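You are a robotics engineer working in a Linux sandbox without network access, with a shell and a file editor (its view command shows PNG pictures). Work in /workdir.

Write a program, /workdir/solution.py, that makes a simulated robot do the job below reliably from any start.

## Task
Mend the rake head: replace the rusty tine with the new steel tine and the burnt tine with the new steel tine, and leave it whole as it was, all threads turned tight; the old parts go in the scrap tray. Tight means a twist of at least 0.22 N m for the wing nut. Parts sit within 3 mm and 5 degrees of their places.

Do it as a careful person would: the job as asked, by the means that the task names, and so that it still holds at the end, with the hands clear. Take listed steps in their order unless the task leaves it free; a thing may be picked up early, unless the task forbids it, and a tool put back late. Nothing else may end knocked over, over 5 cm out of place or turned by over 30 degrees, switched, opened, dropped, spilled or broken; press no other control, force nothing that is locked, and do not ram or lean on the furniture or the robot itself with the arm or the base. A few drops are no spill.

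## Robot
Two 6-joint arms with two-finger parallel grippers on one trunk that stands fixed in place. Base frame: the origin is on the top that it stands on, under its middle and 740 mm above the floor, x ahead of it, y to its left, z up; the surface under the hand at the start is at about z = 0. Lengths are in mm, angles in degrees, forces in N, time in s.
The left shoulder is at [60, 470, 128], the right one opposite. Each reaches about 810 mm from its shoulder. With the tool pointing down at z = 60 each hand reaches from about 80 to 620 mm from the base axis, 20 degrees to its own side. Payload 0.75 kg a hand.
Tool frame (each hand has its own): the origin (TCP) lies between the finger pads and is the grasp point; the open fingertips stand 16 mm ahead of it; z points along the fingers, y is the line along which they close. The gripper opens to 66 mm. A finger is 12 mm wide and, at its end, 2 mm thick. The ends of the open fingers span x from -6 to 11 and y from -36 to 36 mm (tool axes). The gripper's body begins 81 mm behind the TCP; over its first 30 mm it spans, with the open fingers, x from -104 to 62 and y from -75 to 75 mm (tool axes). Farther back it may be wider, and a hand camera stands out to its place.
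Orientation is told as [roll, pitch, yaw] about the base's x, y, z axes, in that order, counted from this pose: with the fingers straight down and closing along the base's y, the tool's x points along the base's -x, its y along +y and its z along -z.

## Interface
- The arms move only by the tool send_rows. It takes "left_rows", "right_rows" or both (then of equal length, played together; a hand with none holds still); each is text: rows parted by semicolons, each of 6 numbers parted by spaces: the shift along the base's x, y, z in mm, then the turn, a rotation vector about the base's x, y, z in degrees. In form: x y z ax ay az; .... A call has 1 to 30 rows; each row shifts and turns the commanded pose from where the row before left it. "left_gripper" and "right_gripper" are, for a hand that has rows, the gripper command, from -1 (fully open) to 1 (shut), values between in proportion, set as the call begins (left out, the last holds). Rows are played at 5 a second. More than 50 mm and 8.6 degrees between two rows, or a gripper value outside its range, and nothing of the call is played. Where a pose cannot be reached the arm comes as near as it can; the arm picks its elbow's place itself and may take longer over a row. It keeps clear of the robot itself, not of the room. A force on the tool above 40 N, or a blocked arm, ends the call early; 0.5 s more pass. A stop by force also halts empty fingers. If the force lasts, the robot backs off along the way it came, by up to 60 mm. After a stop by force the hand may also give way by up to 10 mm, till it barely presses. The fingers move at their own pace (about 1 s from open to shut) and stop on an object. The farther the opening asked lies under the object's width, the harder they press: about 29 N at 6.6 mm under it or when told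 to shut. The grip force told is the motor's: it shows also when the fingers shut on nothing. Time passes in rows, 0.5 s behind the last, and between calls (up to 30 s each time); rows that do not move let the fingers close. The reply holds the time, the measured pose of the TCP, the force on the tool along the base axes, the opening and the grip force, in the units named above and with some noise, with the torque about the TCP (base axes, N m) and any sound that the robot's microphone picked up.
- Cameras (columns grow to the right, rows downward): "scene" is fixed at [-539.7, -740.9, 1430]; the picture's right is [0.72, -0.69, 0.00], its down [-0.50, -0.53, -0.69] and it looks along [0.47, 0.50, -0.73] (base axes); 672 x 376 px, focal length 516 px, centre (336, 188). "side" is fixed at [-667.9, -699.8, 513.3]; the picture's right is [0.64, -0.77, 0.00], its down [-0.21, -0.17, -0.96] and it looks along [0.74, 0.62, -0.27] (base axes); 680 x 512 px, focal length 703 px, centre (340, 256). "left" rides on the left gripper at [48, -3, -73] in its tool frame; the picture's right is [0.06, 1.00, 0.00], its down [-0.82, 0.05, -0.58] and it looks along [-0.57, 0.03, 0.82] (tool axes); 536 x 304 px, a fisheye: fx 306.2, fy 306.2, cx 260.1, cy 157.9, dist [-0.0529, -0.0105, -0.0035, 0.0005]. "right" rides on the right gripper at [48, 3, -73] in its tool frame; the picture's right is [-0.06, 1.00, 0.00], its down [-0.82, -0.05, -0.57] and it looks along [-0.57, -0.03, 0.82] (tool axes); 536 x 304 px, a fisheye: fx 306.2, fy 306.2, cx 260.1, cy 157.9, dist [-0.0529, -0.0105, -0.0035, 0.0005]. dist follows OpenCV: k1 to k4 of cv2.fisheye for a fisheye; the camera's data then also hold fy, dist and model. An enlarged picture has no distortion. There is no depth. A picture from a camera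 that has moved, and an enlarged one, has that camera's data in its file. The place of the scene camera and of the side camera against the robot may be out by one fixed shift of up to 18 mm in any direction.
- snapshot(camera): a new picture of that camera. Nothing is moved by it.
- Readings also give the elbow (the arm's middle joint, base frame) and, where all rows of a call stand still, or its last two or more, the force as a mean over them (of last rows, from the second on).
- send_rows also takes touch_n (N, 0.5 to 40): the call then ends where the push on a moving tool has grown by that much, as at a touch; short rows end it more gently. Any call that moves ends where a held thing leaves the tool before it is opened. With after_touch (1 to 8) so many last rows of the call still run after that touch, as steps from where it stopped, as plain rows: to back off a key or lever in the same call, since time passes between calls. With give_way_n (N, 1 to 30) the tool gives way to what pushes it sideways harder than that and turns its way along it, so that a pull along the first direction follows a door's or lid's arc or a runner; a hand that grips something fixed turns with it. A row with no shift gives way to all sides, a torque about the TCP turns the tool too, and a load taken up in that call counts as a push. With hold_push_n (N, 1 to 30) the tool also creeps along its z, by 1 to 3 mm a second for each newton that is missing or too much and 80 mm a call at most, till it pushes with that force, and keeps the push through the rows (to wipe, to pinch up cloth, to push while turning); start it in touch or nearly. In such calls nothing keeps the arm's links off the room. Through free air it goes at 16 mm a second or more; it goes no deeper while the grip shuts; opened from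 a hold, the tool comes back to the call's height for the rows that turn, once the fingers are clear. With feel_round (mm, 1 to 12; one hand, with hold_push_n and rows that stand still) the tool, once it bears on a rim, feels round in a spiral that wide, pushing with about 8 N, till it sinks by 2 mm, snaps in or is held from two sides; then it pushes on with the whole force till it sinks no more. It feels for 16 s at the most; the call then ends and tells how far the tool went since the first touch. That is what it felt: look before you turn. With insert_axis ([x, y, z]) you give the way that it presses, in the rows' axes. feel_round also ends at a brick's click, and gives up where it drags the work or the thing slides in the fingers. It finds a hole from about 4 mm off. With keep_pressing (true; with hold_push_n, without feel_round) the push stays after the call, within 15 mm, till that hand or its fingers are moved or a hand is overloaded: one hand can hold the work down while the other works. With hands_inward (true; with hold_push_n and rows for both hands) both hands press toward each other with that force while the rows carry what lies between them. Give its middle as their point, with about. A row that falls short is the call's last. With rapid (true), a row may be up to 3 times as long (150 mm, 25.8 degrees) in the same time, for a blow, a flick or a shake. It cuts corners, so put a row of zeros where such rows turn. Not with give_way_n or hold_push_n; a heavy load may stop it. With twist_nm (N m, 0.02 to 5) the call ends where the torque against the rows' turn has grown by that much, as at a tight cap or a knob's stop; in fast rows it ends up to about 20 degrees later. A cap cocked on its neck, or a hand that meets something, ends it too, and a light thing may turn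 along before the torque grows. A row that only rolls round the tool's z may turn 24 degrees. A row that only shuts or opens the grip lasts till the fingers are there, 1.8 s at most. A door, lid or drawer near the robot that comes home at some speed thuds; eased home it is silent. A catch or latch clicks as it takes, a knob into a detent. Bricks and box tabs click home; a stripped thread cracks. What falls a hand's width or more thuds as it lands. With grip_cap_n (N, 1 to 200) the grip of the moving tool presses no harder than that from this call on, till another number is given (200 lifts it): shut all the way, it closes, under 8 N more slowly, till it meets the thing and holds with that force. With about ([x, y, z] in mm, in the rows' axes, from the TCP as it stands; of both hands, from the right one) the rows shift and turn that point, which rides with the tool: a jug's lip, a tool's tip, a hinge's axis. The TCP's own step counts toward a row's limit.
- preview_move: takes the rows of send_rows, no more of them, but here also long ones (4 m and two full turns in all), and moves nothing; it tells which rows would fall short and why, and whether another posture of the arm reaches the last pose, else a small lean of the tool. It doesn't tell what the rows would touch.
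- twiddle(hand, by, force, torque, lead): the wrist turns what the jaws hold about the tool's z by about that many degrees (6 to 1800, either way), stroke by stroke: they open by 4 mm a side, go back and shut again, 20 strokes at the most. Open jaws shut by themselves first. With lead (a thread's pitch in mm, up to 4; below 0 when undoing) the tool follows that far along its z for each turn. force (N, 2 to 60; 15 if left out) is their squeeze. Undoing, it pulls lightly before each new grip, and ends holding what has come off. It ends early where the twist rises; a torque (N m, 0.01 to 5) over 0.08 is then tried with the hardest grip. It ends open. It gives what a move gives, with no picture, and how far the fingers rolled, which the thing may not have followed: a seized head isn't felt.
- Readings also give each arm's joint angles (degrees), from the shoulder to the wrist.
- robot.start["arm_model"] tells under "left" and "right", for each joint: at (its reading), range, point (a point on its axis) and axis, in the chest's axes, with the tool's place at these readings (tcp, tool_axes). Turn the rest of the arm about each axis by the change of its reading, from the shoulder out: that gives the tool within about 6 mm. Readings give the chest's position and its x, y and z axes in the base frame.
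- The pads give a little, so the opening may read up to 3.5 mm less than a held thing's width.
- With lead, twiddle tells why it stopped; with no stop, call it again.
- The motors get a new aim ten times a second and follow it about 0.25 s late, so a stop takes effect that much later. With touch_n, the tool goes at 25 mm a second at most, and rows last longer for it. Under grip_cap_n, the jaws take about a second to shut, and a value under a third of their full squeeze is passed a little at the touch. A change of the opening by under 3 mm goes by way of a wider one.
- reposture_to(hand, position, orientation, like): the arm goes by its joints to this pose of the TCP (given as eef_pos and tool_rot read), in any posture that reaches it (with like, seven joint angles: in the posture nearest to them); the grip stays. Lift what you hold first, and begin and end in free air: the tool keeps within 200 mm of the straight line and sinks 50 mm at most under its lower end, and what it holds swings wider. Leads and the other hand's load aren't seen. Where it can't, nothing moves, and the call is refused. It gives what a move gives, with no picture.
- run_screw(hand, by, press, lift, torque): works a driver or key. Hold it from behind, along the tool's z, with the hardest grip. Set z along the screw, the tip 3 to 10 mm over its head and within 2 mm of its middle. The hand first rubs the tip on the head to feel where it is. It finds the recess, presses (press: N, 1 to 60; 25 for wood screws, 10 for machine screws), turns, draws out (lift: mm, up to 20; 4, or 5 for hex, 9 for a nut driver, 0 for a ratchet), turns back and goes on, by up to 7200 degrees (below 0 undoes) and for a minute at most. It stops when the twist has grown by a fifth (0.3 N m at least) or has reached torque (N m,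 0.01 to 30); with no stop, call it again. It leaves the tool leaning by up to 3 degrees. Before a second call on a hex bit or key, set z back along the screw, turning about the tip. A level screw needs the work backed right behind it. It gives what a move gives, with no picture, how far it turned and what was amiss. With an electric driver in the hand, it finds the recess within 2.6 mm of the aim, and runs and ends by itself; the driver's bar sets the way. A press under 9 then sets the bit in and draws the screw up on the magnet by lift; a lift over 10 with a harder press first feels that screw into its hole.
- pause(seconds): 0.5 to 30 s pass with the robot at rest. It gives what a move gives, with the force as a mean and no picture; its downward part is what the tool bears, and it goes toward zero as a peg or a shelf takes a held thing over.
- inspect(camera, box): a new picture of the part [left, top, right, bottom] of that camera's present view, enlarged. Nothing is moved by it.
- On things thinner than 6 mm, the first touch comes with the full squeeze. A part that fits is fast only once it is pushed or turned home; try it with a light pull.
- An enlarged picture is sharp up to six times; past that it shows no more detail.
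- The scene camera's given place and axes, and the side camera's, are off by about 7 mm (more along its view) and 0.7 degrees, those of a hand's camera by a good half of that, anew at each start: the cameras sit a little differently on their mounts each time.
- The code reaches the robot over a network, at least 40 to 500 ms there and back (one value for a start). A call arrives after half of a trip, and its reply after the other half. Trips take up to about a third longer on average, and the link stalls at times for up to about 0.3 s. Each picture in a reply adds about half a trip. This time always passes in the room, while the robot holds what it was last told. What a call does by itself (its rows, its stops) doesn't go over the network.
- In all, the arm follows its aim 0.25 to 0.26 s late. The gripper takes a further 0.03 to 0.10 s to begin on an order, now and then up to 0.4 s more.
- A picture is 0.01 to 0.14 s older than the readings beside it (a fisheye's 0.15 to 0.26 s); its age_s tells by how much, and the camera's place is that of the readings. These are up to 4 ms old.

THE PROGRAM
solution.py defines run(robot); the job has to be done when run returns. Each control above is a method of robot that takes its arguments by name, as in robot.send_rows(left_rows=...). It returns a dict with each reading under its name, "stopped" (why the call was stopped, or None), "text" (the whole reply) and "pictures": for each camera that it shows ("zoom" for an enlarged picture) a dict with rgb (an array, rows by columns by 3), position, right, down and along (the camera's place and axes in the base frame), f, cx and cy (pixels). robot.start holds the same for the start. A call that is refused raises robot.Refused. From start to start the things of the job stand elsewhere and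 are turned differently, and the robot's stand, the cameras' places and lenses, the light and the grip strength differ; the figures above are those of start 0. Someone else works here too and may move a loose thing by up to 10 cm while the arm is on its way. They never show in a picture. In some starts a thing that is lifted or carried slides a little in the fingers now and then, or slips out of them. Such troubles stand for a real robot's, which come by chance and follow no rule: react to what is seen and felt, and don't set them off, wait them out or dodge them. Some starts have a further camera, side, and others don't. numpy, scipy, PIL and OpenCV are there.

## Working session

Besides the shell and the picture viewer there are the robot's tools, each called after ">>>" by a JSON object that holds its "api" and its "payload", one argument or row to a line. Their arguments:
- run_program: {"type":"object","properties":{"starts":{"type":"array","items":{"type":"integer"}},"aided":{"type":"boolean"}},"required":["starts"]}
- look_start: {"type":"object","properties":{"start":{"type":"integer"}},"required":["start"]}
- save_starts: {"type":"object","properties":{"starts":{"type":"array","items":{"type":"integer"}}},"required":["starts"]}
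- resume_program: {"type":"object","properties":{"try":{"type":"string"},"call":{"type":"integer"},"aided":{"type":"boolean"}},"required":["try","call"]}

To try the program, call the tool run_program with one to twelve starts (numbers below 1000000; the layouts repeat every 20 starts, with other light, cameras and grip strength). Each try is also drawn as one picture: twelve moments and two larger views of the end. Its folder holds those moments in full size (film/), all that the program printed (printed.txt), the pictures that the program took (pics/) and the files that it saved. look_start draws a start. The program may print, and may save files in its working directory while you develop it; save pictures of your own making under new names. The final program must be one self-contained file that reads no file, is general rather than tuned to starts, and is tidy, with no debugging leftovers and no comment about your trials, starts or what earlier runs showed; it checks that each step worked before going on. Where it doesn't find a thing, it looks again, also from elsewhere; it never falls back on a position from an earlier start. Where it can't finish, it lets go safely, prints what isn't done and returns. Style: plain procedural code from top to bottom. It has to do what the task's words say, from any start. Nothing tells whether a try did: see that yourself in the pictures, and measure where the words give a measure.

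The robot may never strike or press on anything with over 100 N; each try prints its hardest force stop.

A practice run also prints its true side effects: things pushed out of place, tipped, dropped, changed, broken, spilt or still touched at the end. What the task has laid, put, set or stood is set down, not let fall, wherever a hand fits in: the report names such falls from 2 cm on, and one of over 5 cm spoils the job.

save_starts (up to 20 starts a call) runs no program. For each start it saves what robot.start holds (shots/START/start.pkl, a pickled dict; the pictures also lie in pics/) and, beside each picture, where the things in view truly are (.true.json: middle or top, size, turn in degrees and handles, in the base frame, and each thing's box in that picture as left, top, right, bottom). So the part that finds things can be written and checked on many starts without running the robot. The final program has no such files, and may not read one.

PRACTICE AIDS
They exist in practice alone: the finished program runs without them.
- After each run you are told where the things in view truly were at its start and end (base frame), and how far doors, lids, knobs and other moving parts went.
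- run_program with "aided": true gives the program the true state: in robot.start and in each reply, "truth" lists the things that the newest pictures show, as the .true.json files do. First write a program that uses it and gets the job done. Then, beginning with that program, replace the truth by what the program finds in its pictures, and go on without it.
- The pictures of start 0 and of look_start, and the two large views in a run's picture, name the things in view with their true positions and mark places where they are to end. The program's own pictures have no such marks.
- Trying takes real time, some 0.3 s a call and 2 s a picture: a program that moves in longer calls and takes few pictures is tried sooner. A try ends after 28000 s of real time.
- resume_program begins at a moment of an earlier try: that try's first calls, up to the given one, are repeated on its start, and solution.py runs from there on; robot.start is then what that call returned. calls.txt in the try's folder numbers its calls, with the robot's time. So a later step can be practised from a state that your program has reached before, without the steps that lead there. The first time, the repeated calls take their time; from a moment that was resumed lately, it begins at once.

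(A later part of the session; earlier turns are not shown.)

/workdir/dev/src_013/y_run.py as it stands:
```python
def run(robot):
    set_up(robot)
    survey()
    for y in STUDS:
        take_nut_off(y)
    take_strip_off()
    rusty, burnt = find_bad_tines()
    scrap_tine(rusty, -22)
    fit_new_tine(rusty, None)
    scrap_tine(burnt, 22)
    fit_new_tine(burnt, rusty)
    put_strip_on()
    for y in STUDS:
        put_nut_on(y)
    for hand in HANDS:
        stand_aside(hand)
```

```bash
cd /workdir; cat src/h_tines.py src/y_run.py; cat dev/build.sh dev/harness.py dev/ed.py dev/off.py
```

```text
# ---------------------------------------------------------------- the tines

TINE_OPEN = 28
TINE_RISE = TINE_LENGTH - HEAD_HEIGHT  # how far a seated tine rises before its tip is out
NECK = 5                               # how far below its top a tine is held
BLOCK_HEADS = [(x, y, 127) for x in (-25, 25) for y in (-28, 28)]
BLOCK_TOP = 72


def tine_yaw(hand):
    """The heading with the fingers on either side of the row of studs, and the camera toward the shoulder."""
    return yaw_of(pose_of('rake')) - 90 * side_of(hand)


def tine_grasp(hand, head, lean):
    return pointing_down(head - UP * (5.5 - lean / 16), tine_yaw(hand), lean) @ frame(-PINCH)


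def lean_at(hand, y):
    """The least lean with which a hand reaches high enough to draw a tine through a hole of the rake."""
    top = on_rake(y, STRIP_SEAT + TINE_RISE + 16)
    return next((lean for lean in range(0, 46, 2) if posture_for(hand, tine_grasp(hand, top, lean)) is not None), 90)


def head_colours():
    """The colour of each tine's head, from the picture that sees it from most nearly above."""
    best = {y: (0, None) for y in TINE_HOLES}
    disc = np.array([[(x, y, 0) for x in range(-3, 4)] for y in range(-3, 4)])
    for hand in HANDS:
        view = look_down_on(hand, on_rake(100 * side_of(hand), 0), 250)
        for y in TINE_HOLES:
            pixels = project(view, on_rake(y, STRIP_SEAT) + disc)
            steepness = unit(view['pose'][:3, 3] - on_rake(y, STRIP_SEAT))[2]
            if (pixels > 0).all() and (pixels < view['size'] - 1).all() and steepness > best[y][0]:
                best[y] = steepness, np.median(sample(view['rgb'], pixels), (0, 1))
    return {y: colour for y, (_, colour) in best.items() if colour is not None}


def find_bad_tines():
    """Notes the rusty tine and the burnt one; returns their holes."""
    colours = head_colours()
    brightness = {y: colour.mean() for y, colour in colours.items()}
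    redness = {y: chroma(colour) @ (1, -1) for y, colour in colours.items()}
    burnt = min(colours, key=brightness.get)
    rusty = max((y for y in colours if y != burnt), key=redness.get)
    require(brightness[burnt] < .7 * np.median(list(brightness.values()))
            and redness[rusty] > np.median(list(redness.values())) + .25, 'the bad tines cannot be told from the good')
    note('rusty tine', TINE, 'rake', frame((0, rusty, STRIP_SEAT)))
    note('burnt tine', TINE, 'rake', frame((0, burnt, STRIP_SEAT)))
    return rusty, burnt


def see_held_tine(view, name, floor=-1):
    """Finds how a tine hangs in the jaws. A slant that takes its tip out of view cannot be seen, and is kept."""
    hand, before = view['hand'], THING[name]['pose']
    swings = [*np.arange(-16, 25, 8) - pitch_of(before)] + [0] * int(not -20 < pitch_of(before) < 45)
    guesses = [pose_of(hand) @ pose for pose in pitched(before, -NECK, swings)]
    require(holds(hand, TINE) and see(view, name, guesses, [1.2, .4, 1.8, .8, 2.5, 0], floor, 1), 'a tine does not show in the jaws')
    held = THING[name]['pose']
    if 20 < pitch_of(held) < pitch_of(before):
        THING[name]['pose'] = pitched(held, -NECK, [pitch_of(before) - pitch_of(held)])[0]


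def see_standing_tine(view, name):
    """A tine may lean in the block; in the rake it stands true and tells the filter where that is."""
    if whereabouts(name) == 'rake':
        return anchor(view, name, TINE, (0, 0, 0), BEAM_TOP - 1)
    return see(view, name, [pose_of(name)], [2, 2, 0, 2.5, 2.5, 0], BLOCK_TOP)


def see_lying_tine(view, name, spread=2.5):
    pose = pose_of(name)
    return see(view, name, [pose @ frame(UP * shift) for shift in (0, -spread * 2, spread * 2)], [spread] * 3 + [3, 3, 0])


def find_tine(name):
    if whereabouts(name) == 'lost':
        find_again(name, [('rake', [frame((0, y, STRIP_SEAT))], BEAM_TOP - 1) for y in TINE_HOLES]
                   + [('block', [frame(head)], BLOCK_TOP) for head in BLOCK_HEADS])


def choose_new_tine(hand, name):
    """Notes one of the tines that stand in the block."""
    loosen('block', [2, 2, 0, 0, 0, 1])
    view = look_down_on(hand, pose_of('block')[:3, 3], 235)
    if view['share'].get('block', 0) < .45:
        require(any(find_block(view) for view in views_round(pose_of('block')[:3, 3])), 'the new tines are not to be seen')
        view = look_down_on(hand, pose_of('block')[:3, 3], 235)
    pose = spot(view, TINE, [pose_of('block') @ frame(head) for head in BLOCK_HEADS], [2.5, 2.5, 0, 2.5, 2.5, 0], BLOCK_TOP)
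    require(pose is not None, 'there is no new tine in the block')
    note(name, TINE, 'block', inverse(pose_of('block')) @ pose)


def draw_tine(hand, name, lean):
    """Grips the head of a standing tine and draws it straight up out of its hole."""
    require(lean < 90, 'a tine is out of reach')
    grasp, in_rake = lambda: tine_grasp(hand, pose_of(name)[:3, 3], lean), whereabouts(name) == 'rake'
    stand_aside(other(hand))
    travel(hand, raised(grasp(), 45), **jaws(TINE_OPEN, hand))
    seen = see_standing_tine(look(hand), name)
    settle({hand: raised(grasp(), 18)}, PINCH, 1.2)
    expect(name, see_standing_tine(look(hand), name) or seen, 'a tine is not where it was')
    require(not move({hand: grasp()}, speed=6, free=True), 'a hand met something at a tine')
    settle({hand: grasp()}, PINCH, .8)
    grip(0, hand)
    expect(name, holds(hand, TINE), 'the jaws missed a tine')
    note(name, TINE, hand, inverse(grasp()) @ upright(pose_of(name)[:3, 3], tine_yaw(hand)))
    goal = raised(pose_of(hand), TINE_RISE + 14 if in_rake else 55)
    move({hand: goal}, speed=7)
    require(holds(hand, TINE) and pose_of(hand)[2, 3] > goal[2, 3] - 8, 'a tine does not come out')
    if in_rake:
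        loosen('rake', [.5, .5, .05, 0, 0, .1])
        move({hand: frame(pose_of('rake')[:3, 0] * -70) @ goal})


def lying_grasps(name, height=0):
    pose = pose_of(name)
    return [pointing_down(apply(pose, -UP * NECK) + UP * height, heading(pose[:, 2]) + flip) @ frame(-PINCH) for flip in (0, 180)]


def pick_up_tine(hands, name):
    """Takes a lying tine by its head with the first of these hands that reaches it."""
    grasps = [(hand, grasp) for hand in hands if (grasp := best_pose(hand, lying_grasps(name), [name], 110)) is not None]
    require(grasps, 'a tine is out of reach')
    hand, first = grasps[0]
    grasp = lambda height: min(lying_grasps(name, height), key=lambda pose: norm(gap(first, pose)[3:]))
    stand_aside(other(hand))
    travel(hand, grasp(60), **jaws(TINE_OPEN, hand))
    for height in (24, 7):
        expect(name, see_lying_tine(look(hand), name), 'a tine is not where it lay')
        settle({hand: grasp(height)}, PINCH, 1)
    move({hand: grasp(1)}, speed=3)
    held = inverse(grasp(1)) @ pose_of(name)
    grip(0, hand)
    expect(name, holds(hand, TINE), 'the jaws missed a tine')
    note(name, TINE, hand, held)
    lift(110, hand, speed=10)
    see_held_tine(look(hand), name)


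def straighten_tine(hand, name, lean):
    """Pushes a tine's shaft against the side of the beam, till it has turned in the jaws and is upright at this lean."""
    held = THING[name]['pose']
    slant, pivot = np.clip(pitch_of(held) - lean, -35, 35), apply(held, -UP * NECK)
    ways = [[pose_of('rake') @ pointing_down((side * away, y, BEAM_TOP + 38), 90 - 90 * side * np.sign(slant), lean + more) @ frame(-pivot)
             for away, more in ((115, slant), (25, slant), (22, 0), (60, 0))] for y in (100, -100, 60, -60) for side in (-1, 1)]
    ways = [way for way in ways if all(posture_for(hand, raised(pose, 20)) is not None for pose in way)]
    start = best_pose(hand, [way[0] for way in ways])
    require(start is not None, 'there is no way to set a tine straight')
    travel(hand, start)
    move(*[{hand: pose} for pose in next(way for way in ways if way[0] is start)[1:]], speed=7)
    THING[name]['pose'] = pitched(held, -NECK, [lean - pitch_of(held)])[0]
    lift(50, hand)
    see_held_tine(look(hand), name)


def arc_down(name, place):
    """The upright tool's poses in which a tine, its tip on a surface, turns in the jaws till it lies along a place's x."""
    held, length = THING[name]['pose'], TINE_LENGTH - NECK
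    way = -1 if pitch_of(held) < -10 else 1
    return [place @ frame((length * np.sin(slant) - 52 * way, 0, length * np.cos(slant)), DOWN) @ frame(-apply(held, -UP * NECK))
            for slant in np.linspace(np.clip(pitch_of(held), -86, 86), 86 * way, 9) * RAD]


def bring_tine_over(hand, name, places, leave_out=()):
    """Takes the tine in the hand to the best of some places for laying it down; returns that and a picture from there."""
    ends = [raised(arc_down(name, place)[-1], 110) for place in places]
    end = best_pose(hand, ends, leave_out)
    require(end is not None, 'there is no way to lay a tine down')
    place = next(place for place, pose in zip(places, ends) if pose is end)
    travel(hand, raised(arc_down(name, place)[0], 55))
    view = look(hand)
    see_held_tine(view, name)
    return place, view


def lay_tine_down(hand, name, place):
    """Stands the tine's tip on the surface, lowers its head and lets go; returns a picture from above."""
    arc = arc_down(name, place)
    require(not move({hand: raised(arc[0], 12)}, free=True), 'a tine was stopped on its way')
    move({hand: raised(arc[0], -press_depth(hand))}, speed=3)
    offset = np.clip(pose_of(hand)[2, 3] - arc[0][2, 3], -4, 6) - 1
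    move(*[{hand: raised(pose, offset)} for pose in arc[1:]], speed=7)
    require(holds(hand, TINE), 'a tine has left the jaws')
    head = apply(pose_of(name), -UP * NECK)
    way = np.sign((head - place[:3, 3]) @ place[:3, 0])
    grip(TINE_OPEN, hand)
    put(name, None, frame((*head[:2], place[2, 3] + 6.7), place[:3, :3] @ rot((0, 87.5 * way, 0))) @ frame(UP * NECK))
    lift(60, hand)
    return look_down_on(hand, place[:3, 3], 200)


def lay_tine_aside(hand, name):
    place = parking_place(hand, np.array([100., 0, 0]))
    place = bring_tine_over(hand, name, [upright(place, yaw) for yaw in (90, -90)])[0]
    expect(name, see_lying_tine(lay_tine_down(hand, name, place), name, 4), 'a tine does not lie where it was put')


def fetch_tine(hand, name, lean):
    """Gets a tine into a hand from wherever it is."""
    if whereabouts(name) in ('rake', 'block'):
        draw_tine(hand, name, lean_at(hand, THING[name]['pose'][1, 3]) if whereabouts(name) == 'rake' else lean)
    if whereabouts(name) == 'table':
        pick_up_tine([hand, other(hand)], name)
    if whereabouts(name) == other(hand):
        lay_tine_aside(other(hand), name)
        pick_up_tine([hand], name)


def see_tray():
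    """Finds the tray anew; if it is not where it was thought to be, a second look from right above it follows."""
    for _ in range(2):
        before = pose_of('tray')[:3, 3]
        require(any(map(find_tray, views_round(before))), 'the scrap tray is not to be seen')
        if norm(pose_of('tray')[:3, 3] - before) < 15:
            break


def tray_in_place(view, least):
    rim = [(x, y, 16) for x in range(-64, 65, 4) for y in range(-68, 69, 4) if max(abs(x), abs(y) - 4) > 52]
    return share_in(view, RED, apply(pose_of('tray'), rim)) > least


def in_tray(name):
    ends = apply(inverse(pose_of('tray')) @ pose_of(name), [(0, 0, 0), (0, 0, -TINE_LENGTH)])
    return whereabouts(name) in ('table', 'tray') and np.abs(ends[:, :2]).max() < 80 and ends[:, 2].max() < 30


def scrap_tine(name, aside):
    """Lays an old tine in the scrap tray, so far aside from its middle."""
    see_tray()
    find_tine(name)
    if not in_tray(name):
        hand = nearest_hand(pose_of('tray')[:3, 3])
        fetch_tine(hand, name, 0)
        see_held_tine(look(hand), name)
        places = [pose_of('tray') @ upright((aside, 0, TRAY_FLOOR), yaw) for yaw in (90, -90)]
        place, view = bring_tine_over(hand, name, places, ['tray'])
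        require(tray_in_place(view, .88), 'the scrap tray is not where it was')
        view = lay_tine_down(hand, name, place)
        expect(name, tray_in_place(view, .7) and see_lying_tine(view, name, 4) and in_tray(name), 'an old tine does not lie in the tray')
    put(name, 'tray', pose_of(name))


def insert_tine(hand, name, y):
    """Threads the tine in the hand through a hole of the rake, seats it and lets go."""
    at = lambda x, rise: {hand: carried_to(hand, name, upright(apply(pose_of('rake'), (x, y, STRIP_SEAT + rise)), tine_yaw(hand)))}
    tip = lambda: apply(THING[name]['pose'], -UP * TINE_LENGTH)
    stand_aside(other(hand))
    if pitch_of(THING[name]['pose']) > 22 or posture_for(hand, at(0, TINE_RISE + 13)[hand]) is None:
        straighten_tine(hand, name, lean_at(hand, y) + 2)
    travel(hand, at(-55, TINE_RISE + 13)[hand])
    see_held_tine(look(hand), name)
    for _ in range(4):
        require(not move(at(-11, TINE_RISE + 12), free=True), 'a new tine was stopped on its way')
        look(hand)
        view = take(hand, apply(pose_of(name), -UP * 40), 200)
        see_held_tine(view, name)
        require(anchor(view, 'rake', BEAM_HOLE, (0, y, BEAM_TOP)), 'the empty hole does not show')
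        settle(at(0, TINE_RISE + 5), tip(), .6)
        move(at(0, TINE_RISE - 9 - press_depth(hand)), speed=3)
        see_held_tine(take(hand, apply(pose_of(name), -UP * 40), 200), name, BEAM_TOP)
        sunk = apply(pose_of(hand), tip()) - on_rake(y, BEAM_TOP)
        if sunk[2] < -5 and norm(sunk[:2]) < 4:
            break
        lift(25, hand, speed=6)
    else:
        require(False, 'a new tine does not go into its hole')
    move(at(0, -press_depth(hand)), speed=7)
    require(holds(hand, TINE) and pose_of(name)[2, 3] < on_rake(y, STRIP_SEAT + 8)[2], 'a new tine does not go home')
    grip(TINE_OPEN, hand)
    note(name, TINE, 'rake', frame((0, y, STRIP_SEAT)))
    lift(45, hand)
    expect(name, see_standing_tine(look(hand), name), 'a new tine does not show in its hole')


def fit_tine(hand, name, y):
    """Puts a new tine into a hole of the rake."""
    if name not in THING:
        choose_new_tine(hand, name)
    find_tine(name)
    if whereabouts(name) != 'rake' or THING[name]['pose'][1, 3] != y:
        fetch_tine(hand, name, lean_at(hand, y))
        insert_tine(hand, name, y)


# ---------------------------------------------------------------- the job

def lower_and_release(hand):
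    """Puts whatever a hand has got hold of in an unknown way down on the table."""
    place = parking_place(hand, pose_of(hand)[:3, 3])
    tool = best_pose(hand, [pointing_down(place + UP * 20, yaw) for yaw in range(0, 360, 30)], clear=110)
    require(tool is not None, 'there is no room to put a part down')
    travel(hand, raised(tool, 110))
    move({hand: tool}, speed=5, touch_n=15)
    grip(66, hand)


def regain_footing():
    """After a trouble: notes what has left the jaws, lets go of what is not being carried, and backs off."""
    if 'left end' in THING and not all(holds(hand, STRIP_END) for hand in HANDS):
        note('strip', STRIP, None, carried_strip())
        lose('strip')
        for hand in HANDS:
            if holds(hand, STRIP_END):
                move({hand: raised(pose_of(hand), STRIP_GRIP - pose_of(hand)[2, 3])}, speed=5, touch_n=12)
        let_go_of_strip()
    for hand in HANDS:
        unsettle(hand, 2)
        for name in carried_by(hand):
            if not holds(hand, THING[name]['shape']):
                if gripping(hand) and opening_of(hand) > 3:
                    lower_and_release(hand)
                lose(name)
        if not carried_by(hand):
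            grip(np.clip(opening_of(hand) + 16, TINE_OPEN, 66), hand)
        if 'left end' not in THING and pose_of(hand)[2, 3] < 185:
            lift(35, hand, speed=7)


def attempt(step, *arguments):
    """Runs a step; after a trouble it is taken up again from the state that things are in then."""
    for tries in range(6):
        try:
            if tries:
                regain_footing()
            return step(*arguments)
        except Exception as trouble:
            complaint = str(trouble)
            print('trouble:', complaint)
    raise RuntimeError(complaint)


def empty_hands():
    regain_footing()
    if 'left end' in THING:
        lay_strip_down()
    for hand in HANDS:
        for name in carried_by(hand):
            (park_nut if THING[name]['shape'] is NUT else lay_tine_aside)(hand, name)


def withdraw():
    grip(66, *HANDS)
    for hand in HANDS:
        stand_aside(hand)


def mend(to_do):
    """Does the job, and strikes each of its stages off the list when that is done."""
    attempt(survey)
    for y in STUDS:
        attempt(take_nut_off, y)
    attempt(take_strip_off)
    rusty, burnt = attempt(find_bad_tines)
    hand = nearest_hand(pose_of('block')[:3, 3])

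    attempt(scrap_tine, 'rusty tine', 22)
    attempt(fit_tine, hand, 'first new tine', rusty)
    to_do.pop(0)

    attempt(scrap_tine, 'burnt tine', -22)
    if lean_at(hand, burnt) <= 14:
        attempt(fit_tine, hand, 'second new tine', burnt)
    else:  # the hand at the block is too far from this hole, so the other one passes the first tine on
        attempt(fit_tine, other(hand), 'first new tine', burnt)
        attempt(fit_tine, hand, 'second new tine', rusty)
    to_do.pop(0)

    attempt(put_strip_on)
    to_do.pop(0)
    for y in STUDS:
        attempt(put_nut_on, y)
    to_do.pop(0)


def run(robot):
    to_do = ['replacing the rusty tine', 'replacing the burnt tine', 'putting the keeper strip back', 'tightening the wing nuts']
    set_up(robot)
    with suppress(RuntimeError):
        mend(to_do)
    with suppress(RuntimeError):
        attempt(empty_hands)
    with suppress(RuntimeError):
        attempt(withdraw)
    print('Not done: %s.' % ', '.join(to_do) if to_do else 'The rake head is mended.')
#!/bin/bash
# build.sh final | build.sh dev [resume.pkl|-] [extra.py]
cd /workdir
cat src/[a-y]*.py > solution.py
if [ "$1" != final ]; then
  if [ -n "$2" ] && [ "$2" != - ]; then echo -e "\nRESUME = '$(realpath $2)'" >> solution.py; else echo -e "\nRESUME = None" >> solution.py; fi
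  echo "TOP = '$(cat dev/top.txt)'.split()" >> solution.py
  [ -n "$3" ] && cat $3 >> solution.py
  cat dev/harness.py >> solution.py
fi
python3 -m py_compile solution.py && wc -l solution.py


# ======================= development harness =======================
import os, pickle, time, traceback, functools
np.set_printoptions(suppress=True, linewidth=220, precision=2)
_T = open('trace.txt', 'w', buffering=1); _D = dict(depth=0, calls=0, log=[], step=0, skip=0, t0=time.time(), pic=0)
def _f(v):
    if isinstance(v, np.ndarray) and v.shape == (4, 4): return '<%.1f %.1f %.1f y%.1f t%.1f>' % (*v[:3, 3], yaw_of(v), min(tilt_of(v), 180 - tilt_of(v)))
    if isinstance(v, dict): return 'view%s' % v.get('n', '') if 'rgb' in v else ' '.join(k[0] + _f(x) for k, x in v.items())
    if isinstance(v, float): return '%.2f' % v
    if isinstance(v, (list, tuple)): return '[%s]' % ','.join(map(_f, v)) if len(v) < 8 else '[%d]' % len(v)
    return str(v)[:90]
def tr(*a): _T.write('%4d ' % _D['calls'] + ' ' * _D['depth'] + ' '.join(x if isinstance(x, str) else _f(x) for x in a) + '\n')
class _Proxy:
    def __init__(s, r): s.r = r; s.start = r.start; s.Refused = r.Refused
    def __getattr__(s, n):
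        def f(**k):
            r = getattr(s.r, n)(**k); _D['calls'] += 1
            _D['log'].append(dict(name=n, args=k, n=_D['calls'], r={a: b for a, b in r.items() if a not in ('pictures',)}))
            if r.get('stopped'): tr('STOP', r['stopped'][:110])
            for key in r:
                if 'sound' in key or 'heard' in key or 'microphone' in key: tr('SOUND', key, str(r[key]))
            return r
        return f
def _overlay(v, form=None, T=None, col=(255, 0, 255)):
    im = v.get('im')
    if im is None: im = v['im'] = cv2.resize(v['rgb'].clip(0, 255).astype(np.uint8), None, fx=v['sc'], fy=v['sc'], interpolation=cv2.INTER_CUBIC)
    def dot(p, col): q = np.round((p + .5) * v['sc'] - .5).astype(int).clip(-9, 9999); cv2.rectangle(im, tuple(q.tolist()), tuple(q.tolist()), col, -1)
    if form is None:
        for n, (local, normal, seen, found, reach) in v.get('matches', {}).items():
            px = project(v, apply(pose_of(n), local))
            for p, f, e in zip(px, found, np.abs(((seen - px) * normal).sum(1))): dot(p, (0, 255, 0) if f and e < 1.5 else (255, 255, 0) if f else (255, 0, 0))
    else:
        c = form['contour']; P = apply(T, c[:, :3]); f = (c[:, 6:9] @ T[:3, :3].T * unit(v['pose'][:3, 3] - P)).sum(1)
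        for p in project(v, P[(f > c[:, 9]) & (f < c[:, 10])]): dot(p, col)
    cv2.imwrite('v%04d.jpg' % v['n'], im[..., ::-1], [1, 88])
_SH = ('STAND', 'RAKE', 'STRIP', 'STRIP_END', 'NUT', 'TINE', 'BLOCK', 'TRAY', 'HAND', 'TRUNK', 'STUD', 'STRIP_HOLE', 'BEAM_HOLE')
for _n in _SH: globals()[_n]['label'] = _n
def _state(): return dict(world={k: v for k, v in WORLD.items() if k != 'robot'}, arm=ARM, thing=THING)
def _wrap(name, after=None, quiet=False):
    f = globals().get(name)
    if f is None: return
    def g(*a, **k):
        if not quiet: tr(name, *a, *['%s=%s' % (x, _f(y)) for x, y in k.items()])
        pre = pose_of(a[0]['hand']) if name == 'fit' else None
        _D['depth'] += 1
        try: r = f(*a, **k)
        finally: _D['depth'] -= 1
        if after: after(r, a, k, pre)
        return r
    g.__name__ = name; globals()[name] = g
def _a_take(r, a, k, pre):
    r['n'] = _D['calls']; r['sc'] = 2 if r['dist'] is not None else 1
    pickle.dump(dict(_state(), view=dict(r, rgb=r['rgb'].astype(np.uint8))), open('s%04d.pkl' % r['n'], 'wb'))
def _a_fit(r, a, k, pre):
    v = a[0]; tr('fit', v, r, gap(pre, pose_of(v['hand'])), ' '.join('%s %.2f' % (n, s) for n, s in v['share'].items())); _overlay(v)
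def _a_pin(r, a, k, pre): _D.setdefault('pins', []).append((float(r[0]), r[1], a[2]))
def _a_spot(r, a, k, pre):
    pins = _D.pop('pins', []); best = max(pins, key=lambda p: p[0])
    tr('spot', a[0], a[1]['label'], 'FOUND' if r is not None else 'NONE', '%.2f of %d' % (best[0], len(pins)), best[1], 'shift', (inverse(best[2]) @ best[1])[:3, 3], rotvec((inverse(best[2]) @ best[1])[:3, :3]))
    _overlay(a[0], a[1], best[1], (255, 0, 255) if r is not None else (0, 0, 255))
def _a_see(r, a, k, pre):
    p = THING[a[1]]['pose']
    if r and THING[a[1]]['on'] in HANDS: tr('  held', p[:3, 3], rotvec(p[:3, :3] @ DOWN), 'pitch %.1f' % pitch_of(p))
def print(*a):
    import builtins, sys
    tr('PRINT', ' '.join(map(str, a))); builtins.print(_D['calls'], *a)
    e = sys.exc_info()[1]
    if e is not None and not isinstance(e, RuntimeError): tr(traceback.format_exc())
    elif e is not None: tr('   in', ' > '.join('%s:%d' % (f.name, f.lineno) for f in traceback.extract_tb(e.__traceback__) if f.name != 'g'))
def _hs(h): return 'F%s Tz%.2f w%.1f' % (np.array(reading_of(h, 'force')), reading_of(h, 'wrist_torque')[2], reading_of(h, 'gripper_width'))
def _a_go(r, a, k, pre):
    goals = {a[0]: a[1]} if isinstance(a[0], str) else [x for x in a if isinstance(x, dict)][-1]
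    for h, goal in goals.items(): tr(' = off', gap(goal, pose_of(h)), _hs(h))
def _a_follow(r, a, k, pre):
    _D['log'][-1]['follow'] = {h: dict(err=p[-1] - true_angles(h), lag=lag_of(h), fric=friction(h, ARM[h]['angles']), free=k.get('free'), n=len(p)) for h, p in a[0].items()}
_wrap('take', _a_take, True); _wrap('fit', _a_fit, True); _wrap('pinpoint', _a_pin, True); _wrap('spot', _a_spot, True); _wrap('see', _a_see, True); _wrap('share_in', lambda r, a, k, pre: tr('share_in', a[0], a[1], float(r)), True); _wrap('follow', _a_follow, True)
for _n in ('move', 'settle', 'travel'): _wrap(_n, _a_go)
_wrap('roll', lambda r, a, k, pre: tr('roll', _f(a[1]), pose_of(a[0]), _hs(a[0])), True)
_wrap('grip', lambda r, a, k, pre: [tr('grip', _f(a[0]), pose_of(h), _hs(h)) for h in a[1:]], True)
_wrap('head_colours', lambda r, a, k, pre: tr('colours', ' '.join('%d:%.0f/%.2f' % (y, c.mean(), chroma(c) @ (1, -1)) for y, c in r.items())), True)
for _n in 'regain_footing find_again unscrew lift_nut park_nut pick_up_nut slip_nut_over run_down tighten pick_up_strip lay_strip_down draw_tine pick_up_tine lay_tine_down insert_tine see_tray'.split(): _wrap(_n)
_wrap('stroke', lambda r, a, k, pre: tr('  nut height %.2f' % nut_height(a[1])), True)
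_wrap('search', lambda r, a, k, pre: tr('search', a[1], r if r is not None else 'None'), True)
def _top(name):
    f = globals().get(name)
    if f is None: return
    def g(*a, **k):
        if _D['depth']: return f(*a, **k)
        _D['step'] += 1
        if _D['step'] <= _D['skip']: return _D['results'][_D['step']]
        tr('==== step', _D['step'], a[0].__name__, *a[1:], 'clock %.0f' % WORLD['reading']['clock'], 'real %.0f' % (time.time() - _D['t0'])); _D['depth'] += 1
        try: r = f(*a, **k)
        finally: _D['depth'] -= 1
        _D.setdefault('results', {})[_D['step']] = r
        pickle.dump(dict(_state(), step=_D['step'], calls=_D['calls'], results=_D['results']), open('ck%02d_%d.pkl' % (_D['step'], _D['calls']), 'wb'))
        return r
    globals()[name] = g
for _n in TOP: _top(_n)
_run, _set_up = run, set_up
def set_up(robot):
    if RESUME is None: return _set_up(robot)
    c = pickle.load(open(RESUME, 'rb')); WORLD.update(c['world'], robot=robot); ARM.update(c['arm']); THING.update(c['thing'])
    _D.update(skip=c['step'], calls=c['calls'], results=c['results'])
    for n, t in THING.items():
        if 'label' in t['shape']: t['shape'] = globals()[t['shape']['label']]
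def run(robot):
    try:
        _run(_Proxy(robot))
        if 'extra' in globals(): extra()
    except Exception:
        tr(traceback.format_exc()); print(traceback.format_exc().splitlines()[-1])
    finally:
        tr('END real %.0f' % (time.time() - _D['t0'])); pickle.dump(_D['log'], open('log.pkl', 'wb'))
def sub(p,old,new):
    s=open(p).read();assert s.count(old)==1,(p,old,s.count(old));open(p,'w').write(s.replace(old,new))
def between(p,a,b,new):
    s=open(p).read();assert s.count(a)==1,(a,s.count(a));i=s.index(a);j=s.index(b,i) if b else len(s);open(p,'w').write(s[:i]+new+s[j:])
S,M,C,D,E,F,G,H,Y=['/workdir/src/'+n+'.py' for n in 'a_shapes b_model c_sight d_move e_bearings f_nuts g_strip h_tines y_run'.split()]
"offline helpers: load the program's parts and old pictures"
import sys,glob,json,pickle,types,time
for _f in sorted(glob.glob('/workdir/src/[a-y]*.py')): exec(compile(open(_f).read(),_f,'exec'))
np.set_printoptions(suppress=True,linewidth=200,precision=2)
def loadpic(f):
    c=json.load(open(f[:-4]+'.json'));c['rgb']=cv2.imread(f)[...,::-1].copy();return c
def begin(st):
    s=pickle.load(open(f'/workdir/shots/{st}/start.pkl','rb'));set_up(types.SimpleNamespace(start=s));return s
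def oldpics(d):
    L=pickle.load(open(d+'/log.pkl','rb'));fs=[f for f in sorted(glob.glob(d+'/pics/*.png')) if '000_' not in f]
    E=[e for e in L if e['r']['pics']];assert len(E)==len(fs),(len(E),len(fs))
    return [(f,e['args'].get('camera'),e['last']) for f,e in zip(fs,E)]
def oldview(f,h,r):
    WORLD['reading']=r;set_read_pose(h,read_pose(r,h),np.array(r[h+'_joint angles'])[JOINTS]);return view_of(h,loadpic(f))
def ortho(v,T,z,half,step=.1,gain=1.3):
    g=np.arange(-half,half+1e-6,step);P=np.stack(np.broadcast_arrays(g[:,None],g[None,:],z),-1)
    im=(sample(v['rgb'],project(v,apply(T,P)))*gain).clip(0,255).astype(np.uint8).copy()
    for k in range(-int(half)//5*5,int(half)+1,5):
        i=int(round((k+half)/step))
        if 0<=i<len(g): im[i,::6]=(255,255,0) if k else (255,0,0);im[::6,i]=(255,255,0) if k else (255,0,0)
    return im
def overlay(v,sc=1,names=None):
    im=cv2.resize(v['rgb'].clip(0,255).astype(np.uint8),None,fx=sc,fy=sc,interpolation=cv2.INTER_CUBIC)
    for n,(local,normal,seen,found,reach) in v.get('matches',{}).items():
        px=project(v,apply(pose_of(n),local));e=np.abs(((seen-px)*normal).sum(1))
        for p,f,ee in zip(px,found,e):
            q=np.round((p+.5)*sc-.5).astype(int)
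            cv2.rectangle(im,tuple(q.tolist()),tuple((q+(sc>1 or v['dist'] is None)).tolist()),(0,255,0) if f and ee<1.5 else (255,255,0) if f else (255,0,0),-1)
    return im
def sheet(ims,cols,out,labels=None):
    h=max(i.shape[0] for i in ims);w=max(i.shape[1] for i in ims);W=np.zeros((h*((len(ims)+cols-1)//cols),w*cols,3),np.uint8)
    for k,i in enumerate(ims):
        i=i.copy()
        if labels: cv2.putText(i,str(labels[k]),(2,12),0,.42,(255,255,0),1,cv2.LINE_AA)
        W[k//cols*h:k//cols*h+i.shape[0],k%cols*w:k%cols*w+i.shape[1]]=i
    cv2.imwrite('/workdir/pics/'+out,W[...,::-1])
def contour_on(im,v,name,col=(255,255,0),sc=1):
    T=pose_of(name);c=THING[name]['shape']['contour'];P=apply(T,c[:,:3]);f=(c[:,6:9]@T[:3,:3].T*unit(v['pose'][:3,3]-P)).sum(1)
    for p in project(v,P[(f>c[:,9])&(f<c[:,10])]):
        q=np.round((p+.5)*sc-.5).astype(int);cv2.rectangle(im,tuple(q.tolist()),tuple((q+1).tolist()),col,-1)
    return im
def snap(run,n):
    s=pickle.load(open(f'/workdir/runs/{run}/s{n:04d}.pkl','rb'));WORLD.update(s['world']);ARM.clear();ARM.update(s['arm']);THING.clear();THING.update(s['thing'])
    v=s['view'];v['rgb']=v['rgb'].astype(np.float32);return v
def show(items,cols=2,sc=.85,out='a.png'):
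    ims=[cv2.imread('/workdir/runs/%s/v%04d.jpg'%(r,n))[...,::-1] for r,n in items]
    sheet([cv2.resize(i,None,fx=sc,fy=sc,interpolation=cv2.INTER_AREA) for i in ims],cols,out,['%s %d'%i for i in items])
```

```bash
cd /workdir; cat dev/t21.py dev/t20.py dev/t19.py; awk '$1>=860 && $1<=905' runs/016_start87/trace.txt | cut -c1-190 | head -120
```

```text
from off import *
run,hand,a,b=sys.argv[1],sys.argv[2],int(sys.argv[3]),int(sys.argv[4])
L=pickle.load(open(f'/workdir/runs/{run}/log.pkl','rb'))
st=int(run.split('start')[1])%20;s=begin(st)
cmd=None
for e in L:
    r=e['r'];rows=e['args'].get(hand+'_rows')
    if hand+'_tool_rot' not in r: continue
    P=read_pose(r,hand)
    if cmd is None: cmd=frame(P[:3,3]+UP*3,DOWN)
    if rows:
        for row in rows.split(';'):
            v=np.array(row.split(),float);cmd=frame(cmd[:3,3]+v[:3],rot(v[3:])@cmd[:3,:3])
        if r['stopped']: cmd=P
    if a<=e['n']<=b and rows:
        nut=[t for t in r.get('truth',[]) if 'nut' in t['name'] and norm(np.array(t['centre'])[:2]-P[:2,3])<40]
        print(e['n'],'n%d'%len(rows.split(';')),'STOP' if r['stopped'] else '','read',P[:3,3].round(1),'tilt',rotvec(rot(-UP*yaw_of(P))@P[:3,:3]@DOWN)[:2].round(1)@rot(-UP*yaw_of(P))[:2,:2].round(2),'lag',gap(P,cmd).round(1),'j6 %.0f'%r[hand+'_joint angles'][6],'F',r[hand+'_force'],'T',r[hand+'_wrist_torque'],'w',r[hand+'_gripper_width'],[(t['centre'][2],t['yaw'],t['tilt']) for t in nut])
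import pickle,sys,re,numpy as np
for run in sys.argv[1:]:
    L={e['n']:e for e in pickle.load(open(f'/workdir/runs/{run}/log.pkl','rb'))}
    T=open(f'/workdir/runs/{run}/trace.txt').read().split('put_strip_on',1)[1].split('==== step')[0].splitlines()
    tru=lambda n,k:[t['centre'] for t in L[n]['r'].get('truth',[]) if k in t['name']]
    for i,l in enumerate(T):
        if re.search(r'speed=[34]$',l) and 'off' in T[i+1]:
            n=int(T[i+1].split()[0]);g=lambda s:re.findall(r'[-\d.]+',s.split('off')[1])
            a,b=g(T[i+1]),g(T[i+2])
            print(run[-3:],n,l[-7:],'from',tru(n-1,'strip'),'to',tru(n,'strip'),'Lz',a[2],'Lrot',a[3:5],'LF',a[6:9],'Rz',b[2],b[3:5],'RF',b[6:9])
import pickle,sys,numpy as np
L=pickle.load(open(f'/workdir/runs/{sys.argv[1]}/log.pkl','rb'))
for e in L:
    if int(sys.argv[2])<=e['n']<=int(sys.argv[3]):
        T=[t for t in e['r'].get('truth',[]) if any(k in t['name'] for k in sys.argv[4:])]
        if T: print(e['n'],e['name'],' | '.join('%s %s y%s t%s'%(t['name'],t['centre'],t.get('yaw'),t.get('tilt')) for t in T))
 860   roll -3 <310.3 -13.9 151.1 y-20.2 t3.3> F[0.8 1.2 2.4] Tz0.32 w36.4
 861   roll -3 <310.2 -14.1 151.0 y-23.5 t3.3> F[ -4.1 -10.4  -0.7] Tz0.28 w36.4
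 862   roll -3 <310.3 -13.7 151.4 y-26.7 t3.4> F[-4.5 -9.3 -0.1] Tz0.29 w36.4
 863   roll -3 <310.2 -14.1 151.3 y-29.7 t3.4> F[-4.2 -9.1 -0.1] Tz0.33 w36.4
 864   roll -3 <310.1 -14.3 151.3 y-32.6 t3.4> F[-4.9 -8.6  0.4] Tz0.31 w36.4
 865   roll -3 <309.9 -14.4 151.3 y-35.3 t3.3> F[-2.6 -5.6 -0.1] Tz0.31 w36.4
 865  PRINT trouble: a wing nut does not come tight
 865     in attempt:1996 > put_nut_on:1509 > tighten:1487 > require:965
 865  regain_footing
 867   grip 66.00 <243.3 317.1 289.8 y-6.0 t2.0> F[ 2.5 -1.8  2.5] Tz0.07 w65.5
 869   grip 52.40 <304.0 -14.3 150.7 y-35.4 t3.1> F[ 7.7 12.7  3. ] Tz0.07 w52.2
 869   move r<304.0 -14.3 185.7 y-35.4 t3.1> speed=7
 870    = off [ 1.27 -0.91 -9.28 -0.54 -1.99  0.17] F[-2.4 -4.3 -4.6] Tz-0.05 w52.2
 870  travel right <307.1 -11.9 197.4 y-158.0 t0.0> right_gripper=-0.64
 872   = off [ 2.82  4.12  2.72 -0.46 -0.77  0.28] F[ 7.9 16.7  4. ] Tz-0.05 w54.4
 873  fit view873 True [ 1.44 -1.11  0.81  0.03  0.04 -0.03] stand 0.95 strip 0.93 right fingers 0.97
 873  spot view873 NUT FOUND 0.54 of 5 <308.0 -11.3 134.8 y-35.8 t0.0> shift [-0.35  0.52  0.39] [ 0.   -0.    2.04]
 873  settle r<308.0 -11.9 180.3 y144.2 t0.0> tolerance=1.50
 878   = off [-0.1  -1.26  1.38  0.45  0.74  0.24] F[-0.7 -2.8 -5. ] Tz0.09 w54.4
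 878  move r<308.0 -11.9 153.3 y144.2 t0.0> speed=7 free=True
 879   = off [ 3.7   2.77  1.76  0.84 -0.37 -0.13] F[ 8.8 14.8  2.9] Tz0.09 w54.4
 880  fit view880 True [-0.48  0.33 -0.62 -0.07 -0.08  0.04] stand 0.79 rake 0.67 strip 1.00 right fingers 0.76
 880  spot view880 NUT FOUND 0.56 of 1 <308.1 -10.9 133.9 y-34.8 t0.0> shift [-0.62  0.19 -0.32] [-0.   -0.    1.04]
 880  settle r<308.5 -11.3 152.4 y145.2 t0.0> tolerance=0.70
 886   = off [-0.01 -0.49  1.6  -0.92  0.28 -0.05] F[-2.2 -5.3 -4.5] Tz0.06 w54.4
 886  run_down right [nut,-160]
 887    roll -176.13 <311.5 -12.4 153.1 y-30.7 t2.9> F[ -4.2 -10.4  -0.7] Tz0.19 w38.2
 887     nut height 0.25
 888   roll 180 <306.6 -11.2 157.9 y148.0 t0.7> F[ -7.3 -12.1  -3.3] Tz-0.02 w54.0
 889   fit view889 True [ 0.36  0.19  0.31  0.09 -0.1  -1.48] stand 0.83 rake 0.89 strip 0.97 right fingers 0.82
 889   spot view889 NUT FOUND 0.61 of 1 <309.0 -10.2 133.6 y149.4 t0.0> shift [ 0.3  -0.4  -0.13] [-0.   -0.    0.61]
 889   settle r<309.1 -10.6 151.8 y149.4 t0.0> tolerance=0.70
 895    = off [ 1.33  0.28 -1.26 -0.32  0.56 -0.45] F[1.  0.3 3.5] Tz-0.10 w54.0
 896     STOP stopped in row 6 (right hand): the torque grew by the amount asked; the commanded pose is now the measured one
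 896    roll -181.90 <309.6 -10.7 150.2 y97.1 t1.1> F[-4.8 -9.1 -5.8] Tz-0.35 w36.4
 896     nut height 0.11
 896  tighten right 0.19
 897   roll -3 <308.9 -11.8 149.8 y96.8 t0.8> F[ -6.1 -11.7  -5.5] Tz0.43 w36.4
 898   roll -3 <308.9 -11.9 149.6 y93.8 t0.6> F[1.5 0.9 1.5] Tz0.48 w36.4
 899   roll -3 <308.9 -11.8 149.6 y91.1 t0.7> F[4.9 7.1 4.5] Tz0.50 w36.4
 900   roll -3 <308.9 -11.9 149.6 y88.0 t0.6> F[ 0.5 -0.6 -1.2] Tz0.54 w36.4
 901    STOP stopped in row 1 (right hand): the force on the tool passed its limit at 40 N (the readings are from after the
 902   grip 54 <308.7 -13.6 150.4 y87.4 t1.7> F[-2.6 -6.  -3.1] Tz0.05 w54.4
 902   move r<308.7 -13.6 185.4 y87.4 t1.7> speed=12
 903    = off [ -2.38  -2.98 -23.84  -1.24  -0.26  -0.59] F[-1.5 -2.6 -3.3] Tz0.09 w54.4
 904  fit view904 True [-0.35  0.48 -0.64  0.12  0.2   0.98] stand 0.87 rake 0.22 strip 0.94 right fingers 1.00
 904  spot view904 NUT FOUND 0.56 of 1 <308.8 -11.7 133.3 y87.4 t0.0> shift [-1.09 -0.05 -0.01] [-0.   -0.   -9.45]
 904 ==== step 13 put_nut_on 0 clock 1613 real 3552
 904  pick_up_nut [left,right] [nut,0]
 904   travel right <260.0 -340.0 290.0 y-0.0 t0.0>
 905    = off [-2.17 -0.82 -4.05 -0.88 -2.91 -0.92] F[4.1 4.3 4.6] Tz0.07 w54.4
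 905   travel left <106.4 155.4 63.6 y-88.0 t0.0> left_gripper=-0.64
```

```bash
cd /workdir; ls runs/016_start*/ck*; grep -n "==== step" runs/016_start87/trace.txt; grep -n "==== step" runs/016_start106/trace.txt
```

```text
runs/016_start106/ck01_4.pkl
runs/016_start106/ck02_68.pkl
runs/016_start106/ck03_134.pkl
runs/016_start106/ck04_195.pkl
runs/016_start106/ck05_224.pkl
runs/016_start106/ck06_230.pkl
runs/016_start106/ck07_255.pkl
runs/016_start106/ck08_287.pkl
runs/016_start106/ck09_314.pkl
runs/016_start106/ck10_339.pkl
runs/016_start106/ck11_375.pkl
runs/016_start106/ck13_517.pkl
runs/016_start106/ck14_520.pkl
runs/016_start80/ck01_6.pkl
runs/016_start80/ck02_82.pkl
runs/016_start80/ck03_145.pkl
runs/016_start80/ck04_212.pkl
runs/016_start80/ck05_242.pkl
runs/016_start80/ck06_248.pkl
runs/016_start80/ck07_273.pkl
runs/016_start80/ck08_311.pkl
runs/016_start80/ck09_336.pkl
runs/016_start80/ck11_404.pkl
runs/016_start80/ck12_407.pkl
runs/016_start84/ck01_4.pkl
runs/016_start84/ck02_79.pkl
runs/016_start84/ck03_164.pkl
runs/016_start84/ck04_229.pkl
runs/016_start84/ck05_254.pkl
runs/016_start84/ck06_260.pkl
runs/016_start84/ck07_288.pkl
runs/016_start84/ck08_345.pkl
runs/016_start84/ck09_370.pkl
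runs/016_start84/ck10_402.pkl
runs/016_start84/ck11_432.pkl
runs/016_start84/ck13_934.pkl
runs/016_start84/ck14_938.pkl
runs/016_start87/ck01_7.pkl
runs/016_start87/ck02_68.pkl
runs/016_start87/ck03_137.pkl
runs/016_start87/ck04_204.pkl
runs/016_start87/ck05_230.pkl
runs/016_start87/ck06_236.pkl
runs/016_start87/ck07_260.pkl
runs/016_start87/ck08_289.pkl
runs/016_start87/ck09_323.pkl
runs/016_start87/ck10_351.pkl
runs/016_start87/ck11_632.pkl
runs/016_start87/ck12_904.pkl
runs/016_start87/ck14_979.pkl
runs/016_start87/ck15_982.pkl
1:   0 ==== step 1 survey clock 0 real 0
27:   7 ==== step 2 take_nut_off -160 clock 17 real 38
139:  68 ==== step 3 take_nut_off 0 clock 156 real 284
253: 137 ==== step 4 take_nut_off 160 clock 310 real 554
367: 204 ==== step 5 take_strip_off clock 457 real 827
423: 230 ==== step 6 find_bad_tines clock 500 real 912
435: 236 ==== step 7 scrap_tine rusty tine 22 clock 516 real 934
483: 260 ==== step 8 fit_tine left first new tine -20 clock 574 real 1047
531: 289 ==== step 9 scrap_tine burnt tine -22 clock 635 real 1174
588: 323 ==== step 10 fit_tine left second new tine -100 clock 708 real 1319
636: 351 ==== step 11 put_strip_on clock 766 real 1429
1158: 632 ==== step 12 put_nut_on -160 clock 1172 real 2544
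1455: 904 ==== step 13 put_nut_on 0 clock 1613 real 3552
1557: 975 ==== step 14 empty_hands clock 1796 real 3945
1561: 979 ==== step 15 withdraw clock 1801 real 3951
1:   0 ==== step 1 survey clock 0 real 0
16:   4 ==== step 2 take_nut_off -160 clock 9 real 26
130:  68 ==== step 3 take_nut_off 0 clock 158 real 278
244: 134 ==== step 4 take_nut_off 160 clock 321 real 556
356: 195 ==== step 5 take_strip_off clock 470 real 834
412: 224 ==== step 6 find_bad_tines clock 522 real 925
424: 230 ==== step 7 scrap_tine rusty tine 22 clock 539 real 949
476: 255 ==== step 8 fit_tine left first new tine -20 clock 607 real 1081
524: 287 ==== step 9 scrap_tine burnt tine -22 clock 677 real 1227
574: 314 ==== step 10 fit_tine left second new tine -100 clock 746 real 1349
622: 339 ==== step 11 put_strip_on clock 803 real 1464
697: 375 ==== step 12 put_nut_on -160 clock 865 real 1615
963: 506 ==== step 13 empty_hands clock 1110 real 2189
983: 517 ==== step 14 withdraw clock 1136 real 2229
```

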